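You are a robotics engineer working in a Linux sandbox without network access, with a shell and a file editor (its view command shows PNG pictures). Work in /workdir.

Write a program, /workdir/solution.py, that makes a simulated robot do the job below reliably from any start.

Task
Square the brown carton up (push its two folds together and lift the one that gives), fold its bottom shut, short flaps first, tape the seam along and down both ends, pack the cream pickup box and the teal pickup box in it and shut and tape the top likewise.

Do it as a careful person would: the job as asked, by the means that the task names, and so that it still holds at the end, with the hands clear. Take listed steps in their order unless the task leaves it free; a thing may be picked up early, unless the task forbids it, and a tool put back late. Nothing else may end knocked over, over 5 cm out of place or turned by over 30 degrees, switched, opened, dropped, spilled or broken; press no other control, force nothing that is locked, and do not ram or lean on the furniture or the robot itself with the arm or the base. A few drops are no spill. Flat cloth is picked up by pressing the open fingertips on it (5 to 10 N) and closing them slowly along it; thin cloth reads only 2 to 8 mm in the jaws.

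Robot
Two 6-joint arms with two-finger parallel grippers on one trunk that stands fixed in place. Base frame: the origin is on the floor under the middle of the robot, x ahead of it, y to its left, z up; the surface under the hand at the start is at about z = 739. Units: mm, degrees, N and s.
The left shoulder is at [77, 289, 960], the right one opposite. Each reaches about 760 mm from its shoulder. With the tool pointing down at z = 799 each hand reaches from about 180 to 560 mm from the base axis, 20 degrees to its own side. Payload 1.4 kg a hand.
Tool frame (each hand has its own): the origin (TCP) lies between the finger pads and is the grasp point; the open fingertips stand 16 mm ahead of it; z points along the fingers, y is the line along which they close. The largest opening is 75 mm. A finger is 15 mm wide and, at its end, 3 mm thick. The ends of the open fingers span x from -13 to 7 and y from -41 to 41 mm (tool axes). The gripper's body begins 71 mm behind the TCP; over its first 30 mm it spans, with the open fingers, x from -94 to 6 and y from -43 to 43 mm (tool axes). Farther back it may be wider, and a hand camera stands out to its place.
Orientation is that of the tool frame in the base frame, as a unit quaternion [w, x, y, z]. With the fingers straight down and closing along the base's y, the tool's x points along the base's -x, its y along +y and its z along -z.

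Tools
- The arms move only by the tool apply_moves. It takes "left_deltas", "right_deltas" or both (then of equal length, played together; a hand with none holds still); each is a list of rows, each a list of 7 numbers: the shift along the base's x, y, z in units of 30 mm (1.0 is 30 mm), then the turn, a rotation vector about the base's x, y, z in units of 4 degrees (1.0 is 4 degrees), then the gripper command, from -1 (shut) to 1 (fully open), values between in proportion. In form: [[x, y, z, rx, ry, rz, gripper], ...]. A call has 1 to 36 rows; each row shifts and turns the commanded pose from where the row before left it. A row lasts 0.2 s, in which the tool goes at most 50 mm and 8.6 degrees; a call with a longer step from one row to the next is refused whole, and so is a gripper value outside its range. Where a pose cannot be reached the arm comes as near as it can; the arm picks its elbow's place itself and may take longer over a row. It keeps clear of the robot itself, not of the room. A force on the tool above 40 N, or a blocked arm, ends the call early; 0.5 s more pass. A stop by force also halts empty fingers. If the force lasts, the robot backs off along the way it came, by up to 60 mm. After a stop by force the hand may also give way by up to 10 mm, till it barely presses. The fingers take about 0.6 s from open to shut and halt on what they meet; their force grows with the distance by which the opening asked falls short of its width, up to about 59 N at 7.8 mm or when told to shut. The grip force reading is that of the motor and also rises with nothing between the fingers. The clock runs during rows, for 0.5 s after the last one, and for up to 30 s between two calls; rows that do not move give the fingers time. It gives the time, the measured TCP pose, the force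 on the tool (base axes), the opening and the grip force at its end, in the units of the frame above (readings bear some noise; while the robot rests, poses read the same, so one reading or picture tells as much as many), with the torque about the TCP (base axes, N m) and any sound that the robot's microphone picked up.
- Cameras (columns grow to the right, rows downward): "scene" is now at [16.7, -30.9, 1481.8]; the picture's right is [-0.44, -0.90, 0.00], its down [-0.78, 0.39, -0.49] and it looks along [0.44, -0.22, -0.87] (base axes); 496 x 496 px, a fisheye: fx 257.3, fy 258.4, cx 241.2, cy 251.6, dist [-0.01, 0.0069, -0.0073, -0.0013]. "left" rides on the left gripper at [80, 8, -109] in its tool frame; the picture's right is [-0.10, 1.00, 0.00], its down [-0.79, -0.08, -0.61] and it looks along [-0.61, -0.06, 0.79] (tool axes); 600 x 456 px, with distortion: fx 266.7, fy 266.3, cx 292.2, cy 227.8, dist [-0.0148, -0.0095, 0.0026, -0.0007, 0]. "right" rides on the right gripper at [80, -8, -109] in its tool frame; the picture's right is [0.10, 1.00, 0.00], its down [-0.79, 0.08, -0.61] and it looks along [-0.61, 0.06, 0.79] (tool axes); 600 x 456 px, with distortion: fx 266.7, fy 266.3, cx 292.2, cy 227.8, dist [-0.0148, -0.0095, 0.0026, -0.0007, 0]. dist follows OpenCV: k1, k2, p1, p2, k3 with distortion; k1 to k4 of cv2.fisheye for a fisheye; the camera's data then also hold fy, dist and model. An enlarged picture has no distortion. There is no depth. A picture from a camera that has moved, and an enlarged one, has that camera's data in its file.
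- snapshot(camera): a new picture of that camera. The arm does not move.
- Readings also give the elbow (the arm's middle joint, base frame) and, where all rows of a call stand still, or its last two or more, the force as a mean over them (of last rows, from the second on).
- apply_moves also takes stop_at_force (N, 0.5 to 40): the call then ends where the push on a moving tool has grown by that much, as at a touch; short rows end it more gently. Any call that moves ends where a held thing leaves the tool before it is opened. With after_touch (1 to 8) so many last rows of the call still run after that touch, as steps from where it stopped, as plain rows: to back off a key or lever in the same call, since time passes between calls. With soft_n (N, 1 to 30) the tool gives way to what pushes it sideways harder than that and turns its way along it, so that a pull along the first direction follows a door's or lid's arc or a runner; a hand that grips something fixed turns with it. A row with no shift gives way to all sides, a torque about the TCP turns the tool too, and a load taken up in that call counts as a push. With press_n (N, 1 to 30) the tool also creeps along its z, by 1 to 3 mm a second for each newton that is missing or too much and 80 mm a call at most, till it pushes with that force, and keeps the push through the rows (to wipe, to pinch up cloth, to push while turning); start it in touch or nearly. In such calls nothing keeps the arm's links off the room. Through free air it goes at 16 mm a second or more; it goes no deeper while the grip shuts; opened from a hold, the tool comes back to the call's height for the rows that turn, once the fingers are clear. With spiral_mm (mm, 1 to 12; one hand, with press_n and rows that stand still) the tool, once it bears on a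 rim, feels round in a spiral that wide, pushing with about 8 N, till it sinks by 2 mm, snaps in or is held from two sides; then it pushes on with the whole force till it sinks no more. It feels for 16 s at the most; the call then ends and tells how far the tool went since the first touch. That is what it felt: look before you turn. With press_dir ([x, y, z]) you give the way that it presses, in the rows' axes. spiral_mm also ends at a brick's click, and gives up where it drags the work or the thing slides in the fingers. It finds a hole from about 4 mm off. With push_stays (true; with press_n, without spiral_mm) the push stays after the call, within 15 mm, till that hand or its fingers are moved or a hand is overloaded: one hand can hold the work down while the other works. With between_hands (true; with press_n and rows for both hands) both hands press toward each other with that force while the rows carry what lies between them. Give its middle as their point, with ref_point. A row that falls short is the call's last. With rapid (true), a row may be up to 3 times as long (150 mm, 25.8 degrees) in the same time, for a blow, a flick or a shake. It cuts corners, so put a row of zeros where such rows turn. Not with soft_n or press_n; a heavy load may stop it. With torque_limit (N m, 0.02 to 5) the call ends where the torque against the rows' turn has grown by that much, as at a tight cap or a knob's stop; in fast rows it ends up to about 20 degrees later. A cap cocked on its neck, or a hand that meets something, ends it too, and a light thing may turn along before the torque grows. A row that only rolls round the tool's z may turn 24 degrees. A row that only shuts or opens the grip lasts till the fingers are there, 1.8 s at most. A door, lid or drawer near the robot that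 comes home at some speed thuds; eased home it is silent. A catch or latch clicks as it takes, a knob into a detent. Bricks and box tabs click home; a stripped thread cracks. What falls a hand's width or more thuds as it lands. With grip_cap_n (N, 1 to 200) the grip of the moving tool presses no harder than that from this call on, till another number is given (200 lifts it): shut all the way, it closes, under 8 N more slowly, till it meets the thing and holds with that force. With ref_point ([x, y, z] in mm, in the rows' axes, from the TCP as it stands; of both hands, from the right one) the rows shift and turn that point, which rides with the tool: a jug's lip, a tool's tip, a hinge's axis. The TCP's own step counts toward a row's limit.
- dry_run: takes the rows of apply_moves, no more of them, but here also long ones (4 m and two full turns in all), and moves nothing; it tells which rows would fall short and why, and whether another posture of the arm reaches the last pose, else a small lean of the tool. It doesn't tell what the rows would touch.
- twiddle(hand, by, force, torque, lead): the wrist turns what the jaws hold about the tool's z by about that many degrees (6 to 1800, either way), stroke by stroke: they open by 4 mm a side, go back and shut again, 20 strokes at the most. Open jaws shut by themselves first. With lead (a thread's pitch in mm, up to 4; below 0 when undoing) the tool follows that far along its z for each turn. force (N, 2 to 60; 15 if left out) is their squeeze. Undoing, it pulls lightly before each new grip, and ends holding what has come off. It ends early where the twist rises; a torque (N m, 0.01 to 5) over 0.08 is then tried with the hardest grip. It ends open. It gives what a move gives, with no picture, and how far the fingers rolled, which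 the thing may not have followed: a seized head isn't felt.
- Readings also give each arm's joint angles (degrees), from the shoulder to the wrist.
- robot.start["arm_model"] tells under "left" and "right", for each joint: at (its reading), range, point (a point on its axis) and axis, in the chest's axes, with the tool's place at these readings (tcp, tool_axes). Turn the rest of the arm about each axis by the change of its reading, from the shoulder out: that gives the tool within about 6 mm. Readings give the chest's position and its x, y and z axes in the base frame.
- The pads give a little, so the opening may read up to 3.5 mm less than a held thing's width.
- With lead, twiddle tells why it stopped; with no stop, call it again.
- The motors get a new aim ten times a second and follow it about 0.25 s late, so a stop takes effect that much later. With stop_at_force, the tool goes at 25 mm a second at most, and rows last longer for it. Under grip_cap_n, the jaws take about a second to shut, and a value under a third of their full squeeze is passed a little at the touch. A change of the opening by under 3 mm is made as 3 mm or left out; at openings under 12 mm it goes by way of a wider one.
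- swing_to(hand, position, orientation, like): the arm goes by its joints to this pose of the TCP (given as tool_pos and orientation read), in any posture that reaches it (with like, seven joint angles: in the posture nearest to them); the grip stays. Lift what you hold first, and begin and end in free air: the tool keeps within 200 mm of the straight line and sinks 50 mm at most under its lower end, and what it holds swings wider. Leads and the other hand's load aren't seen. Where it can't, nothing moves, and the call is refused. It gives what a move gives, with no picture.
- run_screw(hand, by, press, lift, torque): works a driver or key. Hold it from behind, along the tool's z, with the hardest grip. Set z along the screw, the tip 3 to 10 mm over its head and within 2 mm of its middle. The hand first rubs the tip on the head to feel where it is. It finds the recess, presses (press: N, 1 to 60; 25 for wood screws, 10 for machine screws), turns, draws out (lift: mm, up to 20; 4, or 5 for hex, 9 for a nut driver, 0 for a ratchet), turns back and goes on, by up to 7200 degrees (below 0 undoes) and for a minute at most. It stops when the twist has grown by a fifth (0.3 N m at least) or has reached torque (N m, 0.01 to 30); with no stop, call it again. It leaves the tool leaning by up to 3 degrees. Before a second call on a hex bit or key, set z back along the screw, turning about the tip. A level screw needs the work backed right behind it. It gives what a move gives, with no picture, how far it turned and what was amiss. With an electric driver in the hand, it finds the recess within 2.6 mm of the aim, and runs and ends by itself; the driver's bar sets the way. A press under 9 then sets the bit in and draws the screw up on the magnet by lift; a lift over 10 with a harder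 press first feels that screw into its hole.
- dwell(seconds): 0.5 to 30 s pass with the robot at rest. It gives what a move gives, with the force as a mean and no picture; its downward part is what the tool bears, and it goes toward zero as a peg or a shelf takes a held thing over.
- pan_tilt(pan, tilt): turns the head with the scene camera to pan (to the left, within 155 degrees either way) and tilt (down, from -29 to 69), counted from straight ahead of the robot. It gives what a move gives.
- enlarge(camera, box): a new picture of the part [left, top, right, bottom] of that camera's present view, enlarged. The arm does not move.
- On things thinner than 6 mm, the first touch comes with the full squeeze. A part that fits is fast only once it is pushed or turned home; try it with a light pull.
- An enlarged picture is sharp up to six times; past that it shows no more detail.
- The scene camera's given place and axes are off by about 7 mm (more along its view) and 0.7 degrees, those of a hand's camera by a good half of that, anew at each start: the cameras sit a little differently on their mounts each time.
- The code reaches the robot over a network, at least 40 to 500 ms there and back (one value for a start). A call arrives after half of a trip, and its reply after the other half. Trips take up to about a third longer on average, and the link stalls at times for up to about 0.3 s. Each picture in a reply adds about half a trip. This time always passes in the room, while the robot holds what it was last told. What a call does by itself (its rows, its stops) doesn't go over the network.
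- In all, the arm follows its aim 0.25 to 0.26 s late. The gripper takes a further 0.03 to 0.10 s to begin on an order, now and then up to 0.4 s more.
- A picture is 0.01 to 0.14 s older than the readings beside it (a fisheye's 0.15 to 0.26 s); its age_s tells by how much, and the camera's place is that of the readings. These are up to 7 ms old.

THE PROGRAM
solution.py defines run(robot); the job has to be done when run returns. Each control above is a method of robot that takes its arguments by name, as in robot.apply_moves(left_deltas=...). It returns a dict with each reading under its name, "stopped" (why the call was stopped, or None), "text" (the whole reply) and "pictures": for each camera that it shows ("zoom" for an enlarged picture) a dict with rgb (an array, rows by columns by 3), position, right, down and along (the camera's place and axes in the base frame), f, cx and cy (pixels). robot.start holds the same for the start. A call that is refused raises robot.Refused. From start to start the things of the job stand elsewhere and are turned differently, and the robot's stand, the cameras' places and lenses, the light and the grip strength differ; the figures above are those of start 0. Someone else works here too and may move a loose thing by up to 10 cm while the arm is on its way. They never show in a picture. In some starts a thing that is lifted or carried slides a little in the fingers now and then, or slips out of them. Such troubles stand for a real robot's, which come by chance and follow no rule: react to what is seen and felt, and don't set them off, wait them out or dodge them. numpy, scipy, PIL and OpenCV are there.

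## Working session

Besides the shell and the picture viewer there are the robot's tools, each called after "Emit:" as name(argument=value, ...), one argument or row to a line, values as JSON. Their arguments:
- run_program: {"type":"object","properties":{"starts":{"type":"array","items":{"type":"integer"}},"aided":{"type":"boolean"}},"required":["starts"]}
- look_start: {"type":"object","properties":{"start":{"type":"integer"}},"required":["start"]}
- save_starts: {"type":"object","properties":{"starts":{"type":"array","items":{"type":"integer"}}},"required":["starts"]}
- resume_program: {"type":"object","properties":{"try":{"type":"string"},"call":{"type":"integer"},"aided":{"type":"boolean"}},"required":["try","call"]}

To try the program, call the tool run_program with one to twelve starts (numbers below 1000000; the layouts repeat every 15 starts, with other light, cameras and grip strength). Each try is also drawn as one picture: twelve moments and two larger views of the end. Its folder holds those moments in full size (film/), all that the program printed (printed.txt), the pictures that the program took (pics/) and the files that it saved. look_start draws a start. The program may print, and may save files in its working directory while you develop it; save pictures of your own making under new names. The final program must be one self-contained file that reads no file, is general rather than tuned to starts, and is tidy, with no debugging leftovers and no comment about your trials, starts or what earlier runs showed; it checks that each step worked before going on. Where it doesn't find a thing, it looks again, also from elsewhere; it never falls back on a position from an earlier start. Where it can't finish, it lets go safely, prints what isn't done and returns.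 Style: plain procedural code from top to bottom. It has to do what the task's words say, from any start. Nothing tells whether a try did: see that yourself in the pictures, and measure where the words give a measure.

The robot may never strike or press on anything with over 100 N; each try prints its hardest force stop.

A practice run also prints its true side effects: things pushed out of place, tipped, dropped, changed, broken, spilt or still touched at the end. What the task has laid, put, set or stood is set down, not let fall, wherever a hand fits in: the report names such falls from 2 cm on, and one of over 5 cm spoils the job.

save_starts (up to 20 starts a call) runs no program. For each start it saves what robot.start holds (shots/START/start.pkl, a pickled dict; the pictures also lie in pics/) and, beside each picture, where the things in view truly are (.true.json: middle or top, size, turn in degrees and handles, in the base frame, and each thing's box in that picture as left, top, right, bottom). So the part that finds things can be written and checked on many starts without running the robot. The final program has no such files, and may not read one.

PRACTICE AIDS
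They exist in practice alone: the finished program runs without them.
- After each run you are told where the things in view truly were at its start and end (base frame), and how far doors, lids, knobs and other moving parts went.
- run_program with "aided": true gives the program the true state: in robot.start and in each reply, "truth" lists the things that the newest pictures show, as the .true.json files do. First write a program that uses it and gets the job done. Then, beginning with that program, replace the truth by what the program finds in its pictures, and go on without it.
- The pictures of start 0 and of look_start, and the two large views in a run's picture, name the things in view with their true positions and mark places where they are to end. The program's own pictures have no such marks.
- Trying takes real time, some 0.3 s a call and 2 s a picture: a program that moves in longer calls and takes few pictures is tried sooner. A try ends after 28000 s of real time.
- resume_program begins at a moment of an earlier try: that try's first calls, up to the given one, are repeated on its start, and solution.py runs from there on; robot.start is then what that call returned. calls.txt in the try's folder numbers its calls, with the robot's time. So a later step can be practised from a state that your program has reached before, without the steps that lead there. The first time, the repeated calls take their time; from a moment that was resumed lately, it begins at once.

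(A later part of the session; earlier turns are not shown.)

```bash
cd /workdir; cat src/a_arm.py
```

```text
"""Erects a flat carton, tapes its bottom, packs two boxes in it and tapes its top.

Units are mm, degrees, N and s. Poses are true poses in the base frame unless they are called readings.
"""
import contextlib
import itertools

import cv2
import numpy as np
from scipy.spatial.transform import Rotation

X, Y, Z = np.eye(3)
HANDS = ("left", "right")
SIDE = {"left": 1, "right": -1}

# Joints: azimuth, shoulder, elbow, wrist pitch, wrist yaw, roll.
LOW = np.array([-140, -88, 16, -88, -88, -118.0])
HIGH = np.array([140, 118, 175, 88, 88, 118.0])
GIVE = np.degrees(1 / np.array([80, 80, 80, 10, 10, 10.0]))   # degrees per N m
STICTION = np.array([0.28, 0.7, 0.55, 0.43, 0.5, 0.38])       # degrees by which a joint trails its command
WRIST = np.array([-44, 0, -166.3])                            # in the tool frame
TCP, TIP = np.array([[0, 0, 0], [-3, 0, 16.0]])
TOE, HEEL = TIP + 10 * X, TIP - 10 * X                        # the tip's corners toward and away from the camera
NO_PUSH, NO_LOAD = np.zeros(6), (0, TCP)
PARK = (12, 5, 88, 70, 0, 0)

world = {}
arms = {}
things = {}
fallen = set()


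class Failed(Exception):
    """A step could not be done."""


class Disturbed(Failed):
    """A step was broken off: an arm was stopped, or a thing has slipped or been moved."""


# ---------------------------------------------------------------- geometry

def unit(v):
    v = np.asarray(v, float)
    return v / np.linalg.norm(v, axis=-1, keepdims=True)


def norm(v):
    return np.linalg.norm(v, axis=-1)


def sin(a):
    return np.sin(np.radians(a))


def cos(a):
    return np.cos(np.radians(a))


def wrap(a, period=360):
    return (a + period / 2) % period - period / 2


def heading(a):
    return np.array([cos(a), sin(a), 0.0])


def azimuth(v):
    return float(np.degrees(np.arctan2(v[1], v[0])))


def turn(vector):
    return Rotation.from_rotvec(np.radians(vector)).as_matrix()


def turn_of(matrix):
    return np.degrees(Rotation.from_matrix(matrix).as_rotvec())


def frame(z, x):
    """Tool axes with the fingers along z and the camera toward x."""
    z = unit(z)
    x = unit(x - z * (x @ z))
    return np.column_stack([x, np.cross(z, x), z])


def leaning(toward, tilt):
    """Tool axes with the fingers tilted from straight down toward a level direction, the camera underneath."""
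    return frame(toward * sin(tilt) - Z * cos(tilt), -toward * cos(tilt) - Z * sin(tilt))


# ---------------------------------------------------------------- the arms' model

def forward(hand, q):
    """The tool's position and axes, and a point and the axis of each joint."""
    base = world["chest"] + [60, 300 * SIDE[hand], 0]
    out, across = heading(q[0]), heading(q[0] + 90)
    bend, pitch = q[1] + q[2], q[1] + q[2] + q[3] - 90
    shoulder = base + 20 * out
    elbow = shoulder + 264 * (out * sin(q[1]) + Z * cos(q[1]))
    forearm = elbow + out * (245 * sin(bend) - 60 * cos(bend)) + Z * (245 * cos(bend) + 60 * sin(bend))
    ahead, up = out * cos(pitch) - Z * sin(pitch), out * sin(pitch) + Z * cos(pitch)
    wrist = forearm + 74 * ahead
    z, side = ahead * cos(q[4]) + across * sin(q[4]), across * cos(q[4]) - ahead * sin(q[4])
    axes = np.column_stack([side * sin(q[5]) - up * cos(q[5]), side * cos(q[5]) + up * sin(q[5]), z])
    return (wrist - axes @ WRIST, axes, np.array([base, shoulder, elbow, forearm, wrist, wrist]),
            np.array([Z, across, across, across, up, z]))


def inverse(hand, p, axes):
    """The joint angles for a pose, and how far they are from their limits (below 0: out of reach)."""
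    wrist = p + axes @ WRIST - world["chest"] - [60, 300 * SIDE[hand], 0]
    az = azimuth(wrist)
    local = turn(-az * Z) @ axes
    yaw = np.degrees(np.arcsin(np.clip(local[1, 2], -1, 1)))
    pitch = np.degrees(np.arctan2(-local[2, 2], local[0, 2]))
    x = (turn(pitch * Y) @ turn(yaw * Z)).T @ local[:, 0]
    r, height = np.hypot(wrist[0], wrist[1]) - 20 - 74 * cos(pitch), wrist[2] + 74 * sin(pitch)
    upper, lower = 264, np.hypot(245, 60)
    d = np.clip(np.hypot(r, height), 30, upper + lower - 1)
    shoulder = np.degrees(np.arctan2(r, height) - np.arccos((upper ** 2 + d * d - lower ** 2) / (2 * upper * d)))
    elbow = 180 + np.degrees(np.arctan2(60, 245) - np.arccos((upper ** 2 + lower ** 2 - d * d) / (2 * upper * lower)))
    q = np.array([az, shoulder, elbow, wrap(pitch + 90 - shoulder - elbow), yaw, np.degrees(np.arctan2(x[1], -x[2]))])
    beyond = np.hypot(r, height) - d
    return q, -beyond if beyond > 0 else min((q - LOW).min(), (HIGH - q).min())


def from_shoulder(hand, place):
    return np.array([place[0] - 60, place[1] - 300 * SIDE[hand], 0])


def torques(hand, q, push):
    """The joint torques that the arm's weight puts on it, and those that a push and the load in the hand call for."""
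    p, axes, points, pins = forward(hand, q)
    masses = [((points[1] + points[2]) / 2, 12, 1), ((points[2] + points[3]) / 2, 9, 2), (points[4], 4, 3),
              (p + axes @ [-44, 0, -130], 3.5, 4), (p + axes @ [-35, 0, -80], 6, 5)]
    levers = np.cross(pins, Z)
    own = sum(((at - points) * levers).sum(1) * weight * (np.arange(6) <= link) for at, weight, link in masses)
    weight, at = arms[hand]["load"]
    asked = np.cross(pins, p - points) @ push[:3] + pins @ push[3:] - ((p + axes @ at - points) * levers).sum(1) * weight
    return own / 1000, asked / 1000


def flex(torque):
    """How far the links lie past their motors under these torques."""
    return 0.07 * GIVE * torque + 0.17 * np.tanh(torque / 0.15)


def reading(hand):
    w, x, y, z = world["reply"][hand + "_orientation"]
    return np.array(world["reply"][hand + "_tool_pos"], float), Rotation.from_quat([x, y, z, w]).as_matrix()


def gap(hand):
    return world["reply"][hand + "_finger_gap"]


def strain(hand):
    """The torques that the soft joints bear, told from how far they stand off their commands."""
    arm = arms[hand]
    return (inverse(hand, *arm["command"])[0] - inverse(hand, *reading(hand))[0] - arm["lag"]) / GIVE


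def where(hand, at=None):
    """The tool's true pose, or the true place of a point of it."""
    q = inverse(hand, *reading(hand))[0]
    p, axes = forward(hand, q + arms[hand]["offset"] + flex(torques(hand, q, NO_PUSH)[0] - strain(hand)))[:2]
    p = p + arms[hand]["stand"]
    return (p, axes) if at is None else p + axes @ at


# ---------------------------------------------------------------- moving

def aim(place, axes, opening=None, force=(0, 0, 0), at=TIP):
    """A waypoint: the tool's point `at` is at `place` and presses with `force`; the jaws stand `opening` apart."""
    lever = axes @ at
    return np.asarray(place, float) - lever, axes, opening, np.r_[force, np.cross(lever, force)]


def shifted(hand, shift=(0, 0, 0), opening=None):
    """A waypoint without a push, beside the last one."""
    p, axes = arms[hand]["goal"][:2]
    return p + shift, axes, opening, NO_PUSH


def lowest(axes):
    """The lowest corner of the shut fingertips."""
    return min((corner + side * Y for corner in (TOE, HEEL) for side in (-3, 3)), key=lambda corner: axes[2] @ corner)


def leeway(hand, waypoints):
    """Like margin, but also minding the wall on the left, the robot's front beam and the arm's own foot."""
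    worst = margin(hand, waypoints)
    for p, axes, *_ in waypoints:
        parts = np.array([*forward(hand, inverse(hand, p, axes)[0])[2][3:5], p + axes @ [-50, 0, -86], p + axes @ [80, 0, -109]])
        from_wall = (world["wall"][0] - parts) @ world["wall"][1] - [90, 75, 65, 35]
        from_beam = np.maximum(parts[:, 0] - 150, parts[:, 2] - 925) - [45, 45, 50, 20]
        from_foot = max(norm(from_shoulder(hand, parts[3] - arms[hand]["stand"])) - 192, parts[3, 2] - 872)
        worst = min(worst, from_wall.min() / 2, from_beam.min() / 2, from_foot / 2)
    return worst


def margin(hand, waypoints):
    return min(inverse(hand, *w[:2])[1] for w in waypoints)


def command_for(hand, p, axes, push):
    """The command that brings the tool truly to a pose, allowing for offsets, softness and friction."""
    arm = arms[hand]
    q = inverse(hand, p - arm["stand"], axes)[0]
    own, asked = torques(hand, q, push)
    motor = q - arm["offset"] - flex(own - asked)
    arm["lag"] = np.clip(arm["lag"] + 2 * (motor - arm["motor"]), -STICTION, STICTION)
    arm["motor"] = motor
    return forward(hand, np.clip(motor + GIVE * asked + arm["lag"], LOW + 1, HIGH - 1))[:2]


def send(rows, **options):
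    """Plays rows of apply_moves. Returns whether all of them ran."""
    for first in range(0, len(next(iter(rows.values()))), 36):
        part = {hand: np.array(rows[hand][first:first + 36]) for hand in rows}
        reply = world["reply"] = world["robot"].apply_moves(**{hand + "_deltas": part[hand].tolist() for hand in part}, **options)
        if reply["stopped"]:
            after_stop(reply["stopped"], all(hand in rows and arms[hand]["goal"][3].any() for hand in HANDS))
            return False
        if "out of reach" in reply["text"] or "would meet" in reply["text"]:
            for hand in rows:
                take_stock(hand, arms[hand]["goal"][3])
            return False
        for hand in rows:
            for row in part[hand]:
                p, axes = arms[hand]["command"]
                arms[hand]["command"] = p + row[:3] * 30, turn(row[3:6] * 4) @ axes
    return True


def after_stop(why, squeezing):
    """Notes where a lost thing fell. Only hands that seem blocked by the thing between them may go on."""
    for hand, arm in arms.items():
        take_stock(hand)
        if arm["holds"] and "left the tool" in why and hand + " hand" in why:
            (name, grasp), (p, axes) = arm["holds"], where(hand)
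            swing, values = axes @ grasp[1].T, things[name]
            things[name] = np.r_[on_table(p + swing @ (values[:3] - grasp[0])), azimuth(swing @ heading(values[3])), values[4:]]
            arm.update(holds=None, load=NO_LOAD)
            take_stock(hand)
            fallen.add(name)
    if not (squeezing and "blocked (hand on" in why):
        raise Disturbed("an arm " + why)


def take_stock(hand, push=NO_PUSH):
    """Starts the bookkeeping of a hand afresh from its readings."""
    arm, q = arms[hand], inverse(hand, *reading(hand))[0]
    arm.update(command=forward(hand, q + GIVE * torques(hand, q, push)[1])[:2], lag=np.zeros(6), motor=q)
    arm["goal"] = (*where(hand), arm["goal"][2], push)


def move(left=None, right=None, speed=150, rate=36, **options):
    """Takes the hands through waypoints in step. After one that they cannot reach, they go on to the next."""
    paths = {hand: path if isinstance(path, list) else [path] for hand, path in zip(HANDS, (left, right)) if path}
    last = {hand: arms[hand]["command"] for hand in paths}
    rows = {hand: [] for hand in paths}
    for i in range(max(len(path) for path in paths.values())):
        legs = {}
        for hand, path in paths.items():
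            a, b = arms[hand]["goal"], path[min(i, len(path) - 1)]
            b = arms[hand]["goal"] = (b[0], b[1], a[2] if b[2] is None else b[2], b[3])
            legs[hand] = a, b, turn_of(b[1] @ a[1].T)
        count = max(1 + int(5 * max(norm(b[0] - a[0]) / speed, norm(twist) / rate, norm(b[3][:3] - a[3][:3]) / 16))
                    for a, b, twist in legs.values())
        for s in np.arange(1, count + 1) / count:
            steps = {}
            for hand, (a, b, twist) in legs.items():
                p, axes = command_for(hand, a[0] + s * (b[0] - a[0]), turn(s * twist) @ a[1], a[3] + s * (b[3] - a[3]))
                steps[hand] = np.r_[(p - last[hand][0]) / 30, turn_of(axes @ last[hand][1].T) / 4]
                last[hand] = p, axes
            parts = max(1 + int(max(norm(step[:3]) / 1.6, norm(step[3:]) / 2.1)) for step in steps.values())
            for hand, step in steps.items():
                rows[hand] += [np.r_[step / parts, np.clip(legs[hand][1][2] / 37.5 - 1, -1, 1)]] * parts
    if not send(rows, **options):
        lead = max(paths, key=lambda hand: len(paths[hand]))
        passed = 1 + np.argmin([norm(waypoint[0] - where(lead)[0]) for waypoint in paths[lead]])
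        if passed < len(paths[lead]):
            move(**{hand: path[passed:] or path[-1] for hand, path in paths.items()}, speed=speed, rate=rate, **options)


def move_both(pairs, **how):
    move([pair[0] for pair in pairs], [pair[1] for pair in pairs], **how)


def by_joints(hand, waypoint):
    """Waypoints that lead from the last one to this one with all joints turning evenly."""
    a, b = inverse(hand, *arms[hand]["goal"][:2])[0], inverse(hand, *waypoint[:2])[0]
    return [(*forward(hand, a + (b - a) * s)[:2], waypoint[2], NO_PUSH) for s in (0.2, 0.4, 0.6, 0.8)] + [waypoint]


def posture(hand, q, opening=0):
    """The waypoint at the left arm's joint angles q, mirrored for the right arm."""
    side = SIDE[hand]
    return (*forward(hand, np.array(q, float) * [side, 1, 1, 1, side, side])[:2], opening, NO_PUSH)


def fly(**goals):
    """Takes hands through free air to their goals, and there corrects the bookkeeping of their commands."""
    move(**{hand: by_joints(hand, goal) for hand, goal in goals.items()}, speed=220, rate=42)
    for hand, goal in goals.items():
        arm = arms[hand]
        sag = GIVE * torques(hand, arm["motor"], NO_PUSH)[1] + arm["lag"]
        (p, axes), (due, due_axes) = reading(hand), forward(hand, inverse(hand, *arm["command"])[0] - sag)[:2]
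        if norm(p - due) > 4 or norm(turn_of(axes @ due_axes.T)) > 1.2:
            arm["command"] = arm["command"][0] + p - due, axes @ due_axes.T @ arm["command"][1]


def park(*hands):
    if hands:
        fly(**{hand: posture(hand, PARK, None) for hand in hands})


def wait(seconds):
    world["reply"] = world["robot"].dwell(seconds=seconds)


def set_up(robot):
    world.update({"robot": robot, "reply": robot.start, "chest": np.array(robot.start["chest position"], float), "taped ends": 0})
    for hand in HANDS:
        arms[hand] = {"offset": np.zeros(6), "mount": np.zeros(6), "stand": np.zeros(3), "load": NO_LOAD, "holds": None,
                      "goal": (None, None, gap(hand))}
        take_stock(hand)
```

```bash
cd /workdir; cat src/g_fold.py
```

```text
# ---------------------------------------------------------------- turning the standing carton and folding its flaps
# The left hand works on the flaps at the positive end and side of the carton's axes, the right hand on the others.

FOR_TAPING = 62, 31    # the y and the yaw at which both arms reach all along the seam
# The fingertips' way round a short flap's hinge. A step is: inward, up, the push, the fingers' tilt.
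SHORT_ARC = [(22, 53, 4), (38, 50, 4), (55, 30, 4), (61, 0, 4), (53, -28, 4, 37), (41, -45, 4, 29), (25, -52, 4, 18), (9, -55, 4, 9)]


def carton_axes(values):
    return heading(values[3]), heading(values[3] + 90)


def see_flaps(expected, doubtful):
    """Measures the standing carton and the angles of its upper flaps, trying every angle for the doubtful ones."""
    before, fits = things["carton"], []
    for flaps in (expected, before[5:9]):
        fits.append(seek("carton", standing_carton, np.r_[before[:5], flaps, before[9:]], [5, 5, 0, 3, 2] + [5] * 4 + [1] * 4))
        if fits[0][1] > PLAIN["carton"]:
            break
    values, _, pic = max(fits, key=lambda fit: fit[1])

    def support(option):
        evidence, count = ratings(standing_carton, option, np.zeros((1, len(option))), [pic], 3)
        return evidence[0] - 0.25 * count

    for i in doubtful:
        values = max((np.r_[values[:i], angle, values[i + 1:]] for angle in range(-30, 112, 2)), key=support)
    things["carton"] = values
    return measure("carton", standing_carton, [2, 2, 0, 1, 1] + [2] * 8)[5:9]


def on_end_walls(line, out=0, squeeze=0, back=0):
    """The outsides of both hands' fingertips where a line meets the end walls, or drawn back and up.

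    A line is x, y, z, yaw and how far the hands are turned about it.
    """
    along, across = carton_axes(line)
    grip = []
    for inward, toward in ((-along, -Y), (along, heading(75 + line[3] / 6))):
        axes = turn(line[4] * along) @ frame(leaning(toward, 52)[:, 2], across)
        grip.append(aim(line[:3] - inward * (LENGTH / 2 + BOARD + 2 + out) + (Z * (line[2] < on_table(line)[2] + 90) - axes[:, 2]) * back, axes, 0, inward * squeeze))
    return grip


def carry_by_end_walls(model, lines, squeeze):
    """Takes the carton between the fingertips on the first line and leaves it on the last."""
    fly(**dict(zip(HANDS, on_end_walls(lines[0] * [1, 1, 1, 1, 0], 25, back=70))))
    check_carton(model)
    move_both([on_end_walls(lines[0], 15)])
    move_both([on_end_walls(lines[0], 0, force) for force in (2, 5, squeeze)], speed=40)
    move_both([on_end_walls(line, 0, squeeze) for line in lines], speed=50)
    move_both([on_end_walls(lines[-1]), on_end_walls(lines[-1], 20), on_end_walls(lines[-1] * [1, 1, 1, 1, 0], 30, back=70)], speed=100)
    park(*HANDS)


def astride_short_flap(hand, line, opening, up=0):
    along, across = carton_axes(line)
    return aim(line[:3] + along * SIDE[hand] * (LENGTH + BOARD) / 2 + Z * (85 + up), leaning(-across, 48), opening, at=TCP)


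def carry_by_flaps(lines):
    """Takes the carton by its upright short flaps; while it is open at both ends, a squeeze would fold it flat again."""
    fly(**{hand: astride_short_flap(hand, lines[0], 40, 65) for hand in HANDS})
    check_carton(standing_carton)
    steps = [(lines[0], 40)] + [(line, 0) for line in lines[:1] * 4 + lines] + [(lines[-1], 40)] * 4 + [(lines[-1], 40, 65)]
    move(**{hand: [astride_short_flap(hand, *step) for step in steps] for hand in HANDS}, speed=60)
    park(*HANDS)


def turn_carton(y, yaw, slack=18):
    """Carries the standing carton to y in the middle of the table, and turns it."""
    carried = 0
    for _ in range(8):
        start, limp = things["carton"][:4], things["carton"][5:].max() < 60 and things["carton"][5:7].min() < 25
        goal = np.r_[work_place(y)[:2], start[2], yaw + (yaw - start[3]) / 20]
        if norm(goal[:2] - start[:2]) < slack + 2 * carried and abs(yaw - start[3]) < 2 + slack / 8 + carried:
            return
        lines = [np.r_[start + s * (goal - start), 0] + [0, 0, 15 if 0 < s < 1 else 10, 0, 0] for s in np.linspace(0, 1, 7)]
        if attempt(carry_by_flaps, lines) if limp else attempt(carry_by_end_walls, standing_carton, lines, 9):
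            things["carton"], carried = np.r_[goal, things["carton"][4:]], carried + 1
        measure("carton", standing_carton, [6, 6, 0, 4, 2] + [2] * 8)
    raise Failed("the carton could not be turned")


def on_short_flap(hand, values, inward_by, up, push=0, tilt=35, aside_by=12):
    """The fingertips at a place counted from a short flap's hinge."""
    out, aside = SIDE[hand] * np.array(carton_axes(values))
    spot = values[:3] + out * (LENGTH / 2 - inward_by) + aside * aside_by + Z * (SHORT_HINGE + up)
    return aim(spot, leaning(-out, tilt), 0, -unit(out * up + Z * inward_by) * push)


def spread_long_flaps(values):
    """Bends both long flaps a little outward, since one that leans in blocks the short ones."""
    steps = [(50, 130, 40), (95, 130, 45), (95, 62, 45), (95, 58, 90), (95, 58, 90), (95, 62, 45), (95, 130, 45), (50, 130, 40)]
    paths = {hand: [on_short_flap(hand, values, inward_by, up, aside_by=aside) for inward_by, up, aside in steps] for hand in HANDS}
    fly(**{hand: path[0] for hand, path in paths.items()})
    check_carton(standing_carton)
    move(**paths, speed=60)
    park(*HANDS)


def bend_short_flaps(values, seconds):
    """Bends both short flaps far down, so that they spring back to about level. Packed boxes stop the left one early."""
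    arcs = {"left": SHORT_ARC[:5] + SHORT_ARC[4:5] * 3 if world["taped ends"] else SHORT_ARC, "right": SHORT_ARC}
    fly(**{hand: on_short_flap(hand, values, -30, 110) for hand in HANDS})
    check_carton(standing_carton)
    move(**{hand: on_short_flap(hand, values, -30, 55) for hand in HANDS})
    move(**{hand: on_short_flap(hand, values, 22, 53, 2) for hand in HANDS}, speed=50)
    if norm((where("left", TIP) - where("right", TIP))[:2]) > LENGTH + 1:
        raise Disturbed("the short flaps are blocked")
    move(**{hand: [on_short_flap(hand, values, *step) for step in arcs[hand]] for hand in HANDS}, speed=60)
    wait(seconds)
    move(**{hand: [on_short_flap(hand, values, *step[:2], 0, *step[3:]) for step in arcs[hand][:1:-1] + [(30, 70), (-30, 120)]]
            for hand in HANDS}, speed=60)
    park(*HANDS)


def bend_one_short_flap(values):
    """Bends the short flap that has stayed behind, while the other hand backs up the opposite wall."""
    bending = [(-30, 110), (-30, 55), (-10, 55), *SHORT_ARC[:5], (61, 0), (55, 30), (30, 70), (-30, 120)]
    backing = [(-30, 110), (-30, -12), *[(-5, -12)] * 8, (-30, -12), (-30, 120)]
    ways = (bending, backing) if values[5] < values[6] else (backing, bending)
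    paths = {hand: [on_short_flap(hand, values, *step, aside_by=0) for step in way] for hand, way in zip(HANDS, ways)}
    fly(**{hand: path[0] for hand, path in paths.items()})
    check_carton(standing_carton)
    move(**paths, speed=60)
    park(*HANDS)


def fold_short_flaps():
    due = np.array([62 if world["taped ends"] else 100, 100])
    for tries in range(6):
        turn_carton(0, 90, 40)
        bent = attempt(bend_short_flaps, things["carton"], 0.5 + tries)
        flaps = see_flaps([*(due if bent else things["carton"][5:7]), *things["carton"][7:9]], (5, 6))
        if bent and (flaps[:2] > 0.65 * due).all():
            things["carton"][5:7] = np.maximum(flaps[:2], 2 * due - 100)
            return
        turn_carton(0, 90, 40)
        if flaps[2:].max() > 5 - 3 * tries:
            attempt(spread_long_flaps, things["carton"])
            see_flaps([*flaps[:2], 0, 0], ())
        if flaps[:2].min() < min(45, flaps[:2].max() - 15):
            attempt(bend_one_short_flap, things["carton"])
            see_flaps(things["carton"][5:9], (5, 6))
    raise Failed("the short flaps would not stay folded")


def long_hinge(hand, values):
    """The point of the hinge at which a hand works on its long flap, and the way from there to the seam."""
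    along, inward = heading(values[3]), -SIDE[hand] * heading(values[3] + 90)
    return values[:3] + along * 44 * world["taped ends"] - inward * (WIDTH + BOARD) / 2 + Z * LONG_HINGE, inward


def on_long_flap(hand, values, angle, push=0, radius=55):
    """The fingertips on the outside of a long flap that stands at an angle."""
    hinge, inward = long_hinge(hand, values)
    way, face = Z * cos(angle) + inward * sin(angle), inward * cos(angle) - Z * sin(angle)
    axes = leaning(turn((-10, -40)[HANDS.index(hand)] * Z) @ inward, np.interp(angle, [-30, 0, 20, 60], [55, 70, 70, 42]))
    slope = np.interp(angle, [6, 45, 85], [0, 40, 85])
    return aim(hinge + way * radius - face * 5, axes, 0, (inward * cos(slope) - Z * sin(slope)) * push)


def bend_long_flaps(hands, values, step, slips, **goals):
    """Pushes long flaps over by one more step, and notes in `slips` how to steer the slippery fingertips back to their place."""
    if not step:
        move(**{hand: [on_long_flap(hand, values, -35, 0, 60), on_long_flap(hand, values, -15)] for hand in hands})
    radii = {}
    for hand in hands:
        rest = values[7 + HANDS.index(hand)]
        angle = max(step, rest + min(step, 22))
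        radii[hand] = np.interp(angle, [20, 60], [55, 48])
        goals[hand] = on_long_flap(hand, values, angle, np.interp(angle - rest, [-2, 6, 40], [0, 3.5, 8.5]), radii[hand] - slips[hand])
    move(**goals, speed=60)
    for hand in hands:
        radius = norm(where(hand, TIP) - long_hinge(hand, values)[0])
        slips[hand] = np.clip(slips[hand] + 0.9 * (radius - radii[hand]), -20, 20)
        if not 22 < radius < 72:
            raise Disturbed("the fingertips have slid off a long flap")


def leave_long_flaps(values):
    """Eases the fingertips off the long flaps and lifts them clear."""
    paths = {}
    for hand in HANDS:
        hinge, inward = long_hinge(hand, values)
        tip = where(hand, TIP) - hinge
        angle = np.degrees(np.arctan2(tip @ inward, tip[2]))
        paths[hand] = [on_long_flap(hand, values, angle - 15, 0, norm(tip)), on_long_flap(hand, values, 15, 0, 95),
                       on_long_flap(hand, values, -25, 0, 105)]
    move(**paths, speed=50)


def trap_short_flap(values, slips):
    """Folds the right long flap over the left short one and keeps it pressed down.

    Meanwhile one left finger holds the short flap down and the other backs the carton up.
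    """
    hinge, inward = long_hinge("left", values)
    axes = leaning(heading(values[3]), 0)

    def astride(up, out, push=0):
        return aim(hinge + Z * up - inward * out, axes, 44, inward * push - Z * (up < 0), TIP - 22 * inward @ axes)

    fly(left=astride(110, 22), right=on_long_flap("right", values, -30, 0, 100))
    check_carton(standing_carton)
    move(left=[astride(-8, 22), astride(-8, 3)], speed=60)
    for step in range(0, 66, 6):
        bend_long_flaps(["right"], values, step, slips, left=astride(-8, 2, np.interp(step, [0, 12, 36, 60], [1, 5, 5, 1])))
    move(left=[astride(-8, 12), astride(110, 22)], speed=100)
    fly(left=on_long_flap("left", values, -30, 0, 100))
    for step in range(66, 90, 6):
        bend_long_flaps(["right"], values, step, slips)
    move(right=on_long_flap("right", values, 88, 15, 48 - slips["right"]), speed=40)


def crease_long_flaps(values):
    slips, one_by_one = dict.fromkeys(HANDS, 0), world["taped ends"] and values[7] < 12
    if one_by_one:
        trap_short_flap(values, slips)
    else:
        fly(**{hand: on_long_flap(hand, values, -30, 0, 100) for hand in HANDS})
        check_carton(standing_carton)
    for step in range(0, 90, 6):
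        bend_long_flaps(["left"] if one_by_one else HANDS, values, step, slips)
    wait(12)
    leave_long_flaps(values)
    park(*HANDS)


def fold_long_flaps():
    """Creases both long flaps, so that they stay about half shut."""
    for _ in range(8):
        if things["carton"][7:9].min() > 35:
            return
        turn_carton(*FOR_TAPING)
        values = things["carton"]
        see_flaps([92, 92, 46, 46] if attempt(crease_long_flaps, values) else values[5:9], (7, 8))
    raise Failed("the long flaps would not stay folded")
```

```bash
cd /workdir; cat src/c_fit.py src/d_see.py
```

```text
# ---------------------------------------------------------------- fitting models to the edges in pictures
# A model maps a vector of values to blocks. A block is its middle and its three half sides.

def block(middle, axes, size):
    return np.vstack([middle, axes.T * np.array(size)[:, None] / 2])


def edge_pieces(blocks):
    """Cuts the blocks' edges into pieces. Returns the block of each, and its middle and direction in that block's terms."""
    owners, terms = [], []
    for i, sides in enumerate(norm(blocks[:, 1:])):
        for k in np.nonzero(sides > 4)[0]:
            count = 1 + int(sides[k] / 12)
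            for along, u, v in itertools.product((np.arange(count) * 2 + 1) / count - 1, (-1, 1), (-1, 1)):
                owners.append(i)
                terms.append([[1, *np.roll([along, u, v], k)], [0, *np.eye(3)[k] / sides[k]]])
    return np.array(owners), np.array(terms)


def hidden(points, eye, blocks):
    scaled = blocks[:, 1:] / (norm(blocks[:, 1:]) * (norm(blocks[:, 1:]) - 0.15))[..., None]
    start = np.einsum("pbi,bki->pbk", points[:, None] - blocks[:, 0], scaled)
    way = np.einsum("pi,bki->pbk", eye - points, scaled) + 1e-9
    enter, leave = ((-np.sign(way) - start) / way).max(2), ((np.sign(way) - start) / way).min(2)
    return ((leave > enter) & (leave > 0) & (enter < 0.9)).any(1)


def edge_maps(pic):
    """For 16 directions, how surely a straight edge passes through each pixel."""
    if "edges" not in pic:
        mix = np.array([[0.33, 0.33, 0.33], [1.5, -1.5, 0], [0, 1.2, -1.2]], np.float32)
        colour = cv2.GaussianBlur(np.log(pic["rgb"].astype(np.float32) + 15) @ mix.T, (0, 0), 0.8)
        dx, dy = (cv2.Sobel(colour, -1, i, 1 - i, scale=1 / 8) for i in (1, 0))
        y, x = np.mgrid[-8:9, -8:9]
        pic["edges"] = np.zeros((16, *colour.shape[:2]), np.uint8)
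        for k, a in enumerate(np.arange(16) * 11.25):
            c, s = float(cos(a)), float(sin(a))
            line = np.maximum(0, 1 - abs(y * c - x * s)) * (np.hypot(x, y) < 8.5)
            strength = norm(cv2.filter2D(dy * c - dx * s, -1, line / line.sum()))
            clutter = cv2.blur(norm(dx * c + dy * s), (5, 5))
            pic["edges"][k, 2:-2, 2:-2] = 255 * (strength / (cv2.dilate(strength, np.ones((3, 3))) + 0.004 + 0.5 * clutter))[2:-2, 2:-2] ** 3
    return pic["edges"]


def ratings(model, values, changes, pics, slack):
    """The evidence for the model after each of many small changes of its values; edges may lie `slack` mm off."""
    blocks, free = model(values), np.nonzero(changes.any(0))[0]
    owners, terms = edge_pieces(blocks)
    points, ways = (terms @ blocks[owners]).transpose(1, 0, 2)
    nudged = np.array([points + ways] + [(terms[:, :1] @ model(values + np.eye(len(values))[k])[owners])[:, 0] for k in free])
    total, count = np.zeros(len(changes)), 0
    for pic in pics:
        at, size = project(pic, points), np.array(pic["rgb"].shape[1::-1])
        shown = ~hidden(points, pic["place"], np.array([*blocks, *pic["arms"]])) & ((at > 0) & (at < size)).all(1)
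        if not shown.any():
            continue
        shifts = project(pic, nudged[:, shown]) - at[shown]
        direction = np.round(np.arctan2(shifts[0, :, 1], shifts[0, :, 0]) * 16 / np.pi).astype(int) % 16
        pixels = np.clip(at[shown] + 0.5 + np.tensordot(changes[:, free], shifts[1:], 1), 0, size - 1).astype(int)
        window = (int(slack * pic["focal"][0] / norm(blocks[0, 0] - pic["place"])) | 1,) * 2
        maps = np.array([cv2.blur(cv2.dilate(edges, np.ones(window)), window) for edges in edge_maps(pic)])
        total += maps[direction, pixels[..., 1], pixels[..., 0]].sum(1) / 255
        count += shown.sum()
    return total, max(count, 1)


def refine(model, values, spread, pics, slacks=(10, 5, 2, 0)):
    """The values near the given ones that fit best, and the share of the model's edges that the pictures bear out."""
    values, spread, dice = np.array(values, float), np.array(spread, float), np.random.default_rng(0)
    drift, width = np.zeros(len(values)), np.eye(len(values))
    for slack in np.repeat(slacks, 4):
        trials = dice.multivariate_normal(np.zeros(len(values)), width, 1000) * np.resize([1, 1, 0.5, 2.5], (1000, 1))
        evidence, count = ratings(model, values + drift * spread, trials * spread, pics, slack)
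        best = trials[np.argsort(0.15 * norm((drift + trials)[:, spread > 0]) ** 2 - evidence)[:30]]
        drift, width = drift + best.mean(0), 0.3 * width + 0.7 * best.T @ best / len(best)
    return values + drift * spread, evidence.max() / count


def search(model, values, reach, yaws, pics, step=6, merit=lambda values, pic: 1):
    """The best place within reach and the best of the yaws, for a model whose values begin with x, y, z and yaw."""
    changes = np.zeros((len(np.arange(-reach, reach, step)) ** 2, len(values)))
    changes[:, :2] = list(itertools.product(np.arange(-reach, reach, step), repeat=2))
    found = []
    for yaw in yaws:
        turned = np.r_[values[:3], yaw, values[4:]]
        evidence, count = ratings(model, turned, changes, pics, 1.6 * step)
        found += [(evidence[i] / count, turned + changes[i]) for i in np.argsort(evidence)[-30:]]
    return max(found, key=lambda pair: pair[0] * merit(pair[1], pics[0]))[1]


def corners(blocks):
    return np.vstack(np.array([(1, *signs) for signs in itertools.product((-1, 1), repeat=3)]) @ blocks)


def outline(pic, points, border):
    """The part of a picture that points span, with a border in mm."""
    mask = cv2.fillConvexPoly(np.ones(pic["rgb"].shape[:2], np.uint8), cv2.convexHull(project(pic, points).astype(np.int32)), 0)
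    return cv2.distanceTransform(mask, cv2.DIST_L2, 5) <= border * pic["focal"][0] / ((points[0] - pic["place"]) @ pic["axes"][:, 2])


def without(pic, *known):
    """The picture without the edges of the arms and of known things."""
    parts = [corners(blocks) for blocks in (*known, *np.array(pic["arms"])[:, None])]
    masks = [outline(pic, points, 3) for points in parts if ((points - pic["place"]) @ pic["axes"][:, 2]).min() > 20]
    return {**pic, "edges": edge_maps(pic) * ~np.any(masks, 0)}


def from_above(at, radius, hand=None):
    """A picture from the head or a hand of what lies within a radius of a place, turned as if it looked straight down."""
    pic = hand_corrected(look_from(hand), arms[hand]) if hand else look(at, 1.1 * radius)
    corner, step = np.asarray(at, float) + [radius, radius, 0], radius / 280
    pixels = np.clip(project(pic, sheet(corner, -Y * step, -X * step, 560, 560)), 0, np.array(pic["rgb"].shape[1::-1]) - 1)
    ahead, left, up = (corner - pic["place"]) / step
    return {"rgb": sample(pic["rgb"], pixels), "place": pic["place"], "axes": np.column_stack([-Y, -X, -Z]),
            "focal": np.array([-up, -up]), "middle": np.array([left, ahead]), "model": None, "arms": pic["arms"]}


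# ---------------------------------------------------------------- the things

TABLE = 739                                        # roughly; it is measured in the survey
LENGTH, WIDTH, BOARD, FLAP = 200, 140, 3.5, 71     # the carton, measured inside
LONG_HINGE, SHORT_HINGE, LEG = 45.5, 41.5, 116.5   # from the middle of the walls to the hinges and to the long flaps' edges
BOXES, BOX_WEIGHT, PACKING_TILT = ("cream box", "teal box"), 1.2, 12
PLAIN = {"carton": 0.32, "gun": 0.42, "cream box": 0.5, "teal box": 0.5}    # the share of its edges that shows in plain view


def carton_blocks(middle, axes, corner, flaps):
    """The carton's walls and flaps. The flaps' angles run short, short, long, long, first at the upper end."""
    blocks, sides = [], (heading(corner), X)
    for i, (kind, sign) in enumerate(itertools.product((0, 1), (1, -1))):
        along, hinge, span = sides[kind], (SHORT_HINGE, LONG_HINGE)[kind], (WIDTH, LENGTH)[kind]
        out = np.cross(along, Z) * sign * (1, -1)[kind]
        wall = sides[1 - kind] * sign * (LENGTH, WIDTH)[kind] / 2 + out * BOARD / 2
        blocks.append([wall, along * span / 2, Z * hinge, out * BOARD / 2])
        for up, angle in ((Z, flaps[i]), (-Z, flaps[4 + i])):
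            way, face = up * cos(angle) - out * sin(angle), out * cos(angle) + up * sin(angle)
            blocks.append([wall + up * hinge + way * FLAP / 2, along * (span / 2 - 3), way * FLAP / 2, face * BOARD / 2])
    return placed(np.array(blocks), middle, axes)


def lying_carton(values):
    """x, y, z: the table under the middle of the lower wall; yaw; the walls' angle."""
    axes = turn(values[3] * Z) @ turn(90 * X)
    middle = values[:3] + axes @ (Y * BOARD + heading(values[4]) * WIDTH / 2)
    return carton_blocks(middle, axes, values[4], open_flaps())


def open_flaps():
    """The flaps' angles before the end that is next has been folded."""
    return np.repeat([0, 90 * world["taped ends"]], 4)


def standing_carton(values):
    """x, y, z: the middle of the walls; yaw; the walls' angle; the eight flaps' angles."""
    return carton_blocks(values[:3], turn(values[3] * Z), values[4], values[5:])


def pickup_box(values):
    """x, y, z: under its middle; yaw; length, width, height."""
    return block(values[:3] + Z * values[6] / 2, turn(values[3] * Z), values[4:])[None]


def leaflet(values):
    """x, y, z: the middle of its front's lower edge; yaw; how far it leans back."""
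    axes = turn(values[3] * Z) @ turn(values[4] * Y)
    return block(values[:3] + axes[:, 2] * 152, axes, (1, 423, 304))[None]


def ring(middle, radius, count):
    return [block(middle + radius * heading(a), turn(a * Z), (0.4, 6.3 * radius / count, 0.4)) for a in np.arange(count) * 360 / count]


def bars(points):
    return [block((a + b) / 2, turn(azimuth(b - a) * Z), (norm(b - a), 0.4, 0.4)) for a, b in zip(points, points[1:])]


# The gun's frame lies in the middle of its handle: x toward the roller, y toward the roll, z up as it lies on its side.
ROLLER, HUB, GUN_HEIGHT, GUN_WEIGHT, GUN_MASS_AT = np.array([233, -33, 0]), np.array([127, 27, 0]), 29, 5.1, np.array([100, 15, -3])
HANDLE = block([1.5, 0, 0], np.eye(3), (129, 22, 30))
PLATE = bars(np.array([[x, y, -GUN_HEIGHT] for x, y in ((53, 39), (157, 39), (239, -31), (232, -40), (183, -28), (53, -16), (53, 39))]))
RIM, LOWER_RIM = ring(HUB + 25 * Z, 53.5, 16), ring(HUB - 25 * Z, 53.5, 16)
# What shows of it in each way that it can rest, by its turn about x. At -90 it stands on its roll and handle, at 270 on its roll and roller.
GUN = {-90: np.array([HANDLE, *PLATE[3:], *RIM[8:]]),
       0: np.array([HANDLE, *RIM, *ring(HUB + 25 * Z, 37, 12), *ring(ROLLER + 24 * Z, 11, 8)]),
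       90: np.array([HANDLE, *RIM[:9], *LOWER_RIM[:9], *PLATE[:2]]),
       180: np.array([HANDLE, *PLATE, *LOWER_RIM[1:8]]),
       270: np.array([HANDLE, *PLATE[3:], *RIM[6:14], *LOWER_RIM[5:8]])}
GUN_HULL = corners(np.vstack(list(GUN.values())))


def placed(blocks, middle, axes):
    return blocks @ axes.T + np.outer([1, 0, 0, 0], middle)


def gun_frame(values):
    slope = np.interp(values[4], [-90, 0, 90, 180, 255], [21, 0, 6.5, 4, -50])
    axes = turn(values[3] * Z) @ turn(-slope * Y) @ turn(values[4] * X)
    return values[:3] - Z * (GUN_HULL @ axes[2]).min(), axes


def lying_gun(values):
    """x, y, z: the table under the middle of its handle; yaw; how far it is rolled about its handle."""
    return placed(GUN[values[4]], *gun_frame(values))


def swung(values, angle):
    """The gun's values after a turn about its roll."""
    to_hub = gun_frame(values)[1] @ HUB
    return np.r_[values[:3] + to_hub - turn(angle * Z) @ to_hub, wrap(values[3] + angle), values[4]]


def arm_blocks():
    """Rough blocks round the arms, for telling what they hide."""
    blocks = []
    for hand in HANDS:
        p, axes = where(hand)
        parts = [block([-44, 0, -86], np.eye(3), (100, 90, 36)), block([-44, 0, -150], np.eye(3), (64, 64, 100))]
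        parts += [block([x, side * (gap(hand) + y) / 2, z], np.eye(3), (length, y, 42))
                  for side in (-1, 1) for x, y, z, length in ((-14, 12, -5, 42), (-35, 26, -47, 76))]
        blocks += list(placed(np.array(parts), p, axes))
        joints = forward(hand, inverse(hand, p, axes)[0])[2]
        blocks += [block((a + b) / 2, frame(b - a, unit([1, 2, 3])), (70, 70, norm(b - a) + 50)) for a, b in zip(joints[1:3], joints[2:4])]
    return blocks


# ---------------------------------------------------------------- finding them

def on_table(place):
    """The point of the table's top under a place."""
    return np.array([place[0], place[1], world["table"] @ [place[0], place[1], 1]])


def colours(pic, points):
    return np.log(sample(pic["rgb"], project(pic, points)) + 15.0)


def slit_darkness(values, pic):
    """How dark the picture is where the slits between the flat carton's upper flaps should lie."""
    along, across = heading(values[3]), heading(values[3] + 90)
    slits = [sheet(values[:3] + along * 30 + across * side * 52 + Z * 10, along, across * side * 3, 21, 19) for side in (-1, 1)]
    return min(0.25, *(np.median(profile) - profile.min() for profile in (colours(pic, slit).mean((0, 2)) for slit in slits)))


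def redness(values, pic):
    """How red the picture is where the gun's handle and its hub should show."""
    (place, axes), across = gun_frame(values), heading(values[3] + 90)
    patches = [sheet(middle - axes[:, 0] * half - across * 8, axes[:, 0] * half / 8, across * 4, 17, 5)
               for middle, half in ((place + Z * 5, 56), (place + axes @ (HUB + 22 * Y) + Z * 25, 18))]
    return min(0.7, colours(pic, np.vstack(patches)).mean((0, 1)) @ [1, -1, 0])


def box_colour(values, pic):
    along, across = heading(values[3]), heading(values[3] + 90)
    top = np.median(colours(pic, sheet(values[:3] - along * 42 - across * 15 + Z * values[6], along * 3, across * 3, 29, 11)), (0, 1))
    round_it = np.median(colours(pic, values[:3] + np.array([[85 * heading(a) for a in range(0, 360, 5)]])), (0, 1))
    red, _, blue = top - round_it
    return "teal box" if blue - red > 0.55 and red < 0 else "cream box" if blue > 0.12 and red > -0.05 else None


def box_likeness(values, pic):
    return 1 if box_colour(values, pic) else 0.6


# Per thing, how well the colours bear out a fit to its edges.
MERIT = {"carton": lambda values, pic: 1, "gun": redness, **dict.fromkeys(BOXES, box_likeness)}


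def find_boxes(pic, level):
    for _ in range(8):
        box = search(pickup_box, np.array([440, -170, level, 0, 96, 52, 34.5]), 260, range(-90, 90, 6), [pic], 5)
        box, share = refine(pickup_box, box, [4, 4, 0, 3, 2, 1, 1], [pic], (5, 2, 0))
        if share > 0.35 and box_colour(box, pic):
            things.setdefault(box_colour(box, pic), box)
        if all(name in things for name in BOXES):
            return
        pic = without(pic, pickup_box(box))
    raise Failed("the two pickup boxes were not found")


def left_edge(pic, gun):
    """A point on the table's edge to the left of the gun, where a wall may stand, and the way out across it."""
    lines, first = [], np.array([430, max(480, corners(lying_gun(gun))[:, 1].max()), gun[2]])
    for slant in range(-14, 15):
        along, out = heading(slant), heading(slant + 90)
        shades = colours(pic, sheet(first - along * 150, out * 2, along * 5, 125, 60))
        steps = np.percentile(norm(shades[:, 4:] - shades[:, :-4]), 40, axis=0)
        lines += [(min(step, 0.4) + step / 50 - i / 1000, first + out * (2 * i + 4), out) for i, step in enumerate(steps) if step > 0.2]
    return max(lines, key=lambda line: line[0], default=(0, Y * 730, Y))[1:]


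def survey(views):
    """Finds the leaflet, the flat carton, the tape gun and the two boxes, and from them the table's top."""
    things.clear()
    stand = search(leaflet, np.array([620, 50, TABLE, 0, 30]), 220, range(-24, 25, 4), [from_above([850, 50, TABLE], 520)], 8)
    stand = things["leaflet"] = refine(leaflet, stand, [10, 10, 10, 3, 2], views[:2] + views[12:18])[0]
    pic = without(from_above([420, 60, TABLE], 400), leaflet(stand))
    flat = search(lying_carton, np.array([400, 100, TABLE, 0, 2]), 240, range(-180, 180, 4), [pic], 8, slit_darkness)
    flat = refine(lying_carton, flat, [6, 6, 6, 3, 0], [pic])[0]
    flat = things["carton"] = refine(lying_carton, flat, [6, 5, 8, 2, 0], views)[0]
    pic = without(from_above([420, 400, flat[2]], 360), leaflet(stand), lying_carton(flat))
    gun = search(lying_gun, np.array([380, 430, flat[2], 0, 0]), 240, range(-180, 180, 4), [pic], 8, redness)
    things["gun"], share = refine(lying_gun, gun, [6, 6, 0, 3, 0], [pic])
    if share < 0.35:
        raise Failed("the tape gun was not found")
    world["wall"] = left_edge(pic, things["gun"])
    find_boxes(without(from_above([440, -170, flat[2]], 340), leaflet(stand), lying_carton(flat)), flat[2])
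    for name, model, sizes in [("gun", lying_gun, [0])] + [(name, pickup_box, [1, 1, 0.5]) for name in BOXES]:
        closer, share = refine(model, things[name], [3, 3, 4, 1, *sizes], views, (5, 2, 0))
        if share > 0.3:
            things[name] = closer
    feet = np.array([values[:3] for values in things.values() if abs(values[2] - flat[2]) < 9])
    world["table"] = np.linalg.lstsq(np.r_[feet * [1, 1, 0] + Z, [120 * X, 120 * Y]], np.r_[feet[:, 2], 0, 0], rcond=None)[0]
    for values in things.values():
        values[:3] = on_table(values)
    world["gun's place"] = things["gun"]
    world["middle"] = np.clip(stand[0] + stand[1] * np.tan(np.radians(stand[3])) - 190, 350, 410)


def sight(model, values, spread, hand=None, known=()):
    """Fits a model to a new picture, both where it is expected and wherever near by it may have been moved to."""
    points = corners(model(values))
    middle = points.mean(0)
    pic = from_above(middle, norm(points - middle).max() + 90, hand)
    stayed, share = refine(model, values, spread, [pic])
    moved = search(model, stayed, 130, values[3] + np.arange(-45, 46, 5), [without(pic, *known)])
    if norm(moved[:2] - stayed[:2]) > 6 or abs(moved[3] - stayed[3]) > 4:
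        moved, better = refine(model, np.r_[moved[:4], values[4:]], spread, [pic])
        if better > 1.15 * share:
            return moved, better, pic
    return stayed, share, pic


def seek(name, model, values, spread, hand=None):
    """Sights a thing where it is expected. If it is not plainly there, searches the table for it; if it has fallen, any side up."""
    known = [pickup_box(things[box]) for box in BOXES if box != name and name in BOXES]
    if name == "gun" and len(things["carton"]) > 5:
        known = [standing_carton(things["carton"])]
    near = sight(model, values, spread, hand, known)
    if near[1] > PLAIN[name] and name not in fallen:
        return near
    middle = on_table([400, np.clip(values[1], -150, 300)])
    pic = without(from_above(middle, 440), leaflet(things["leaflet"]), *known)
    fits, shapes, merit, most_turn = [near], [values[4:]], MERIT[name], {"gun": 180, "carton": 54}.get(name, 90)
    if name in fallen:
        shapes = GUN if name == "gun" else [values[4:], values[[4, 6, 5]]]
    for shape in shapes:
        yaws = values[3] + np.arange(-most_turn, most_turn, 6)
        guess = search(model, np.r_[middle[:2], values[2:4], shape], 330, yaws, [pic], 7, merit)
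        if hand or norm((guess - near[0])[:7]) > 12:
            fits.append(sight(model, guess, spread, None, known))
    return max(fits, key=lambda fit: fit[1] * merit(fit[0], fit[2]))


def measure(name, model, spread, hand=None):
    """Brings a thing's values up to date. If it is not seen, or might be the other box, the free hands make way and the head looks again."""
    for tries in range(4):
        values, share, pic = seek(name, model, things[name], spread, hand)
        in_doubt = name in BOXES and (name in fallen or norm((values - things[name])[:2]) > 15)
        if share > (0.8 - tries / 15) * PLAIN[name] and (tries or not in_doubt):
            seen = BOXES[box_colour(values, pic) == BOXES[1]] if in_doubt else name
            things[seen] = values
            fallen.discard(seen)
            if seen == name:
                return values
        park(*[h for h in HANDS if not arms[h]["goal"][3].any() and not arms[h]["holds"]])
        hand = None
    raise Failed("the %s was lost from sight" % name)


def recognise(options):
    """Measures the carton as that one of several (model, values) which a new picture bears out best. Returns its index."""
    park(*HANDS)
    pic = from_above(on_table(things["carton"]) + Z * 70, 330)
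    fits = []
    for model, values in options:
        found = search(model, values, 160, values[3] + np.arange(-36, 37, 6), [pic])
        fits.append(refine(model, found, ([6, 6, 0, 3, 6] + [6] * 8)[:len(values)], [pic]))
    best = int(np.argmax([share for _, share in fits]))
    things["carton"] = fits[best][0]
    measure("carton", options[best][0], ([3, 3, 0, 1, 2] + [4] * 8)[:len(things["carton"])])
    return best


def check_carton(model):
    """Looks whether the hands still stand as they should to the carton that they are about to touch."""
    before, hands = things["carton"], where("right")[0]
    now = measure("carton", model, ([3, 3, 0, 1, 1] + [1] * 8)[:len(before)])
    if norm(now[:4] - before[:4]) + norm(where("right")[0] - hands) > 8:
        raise Disturbed("the carton has moved")
```

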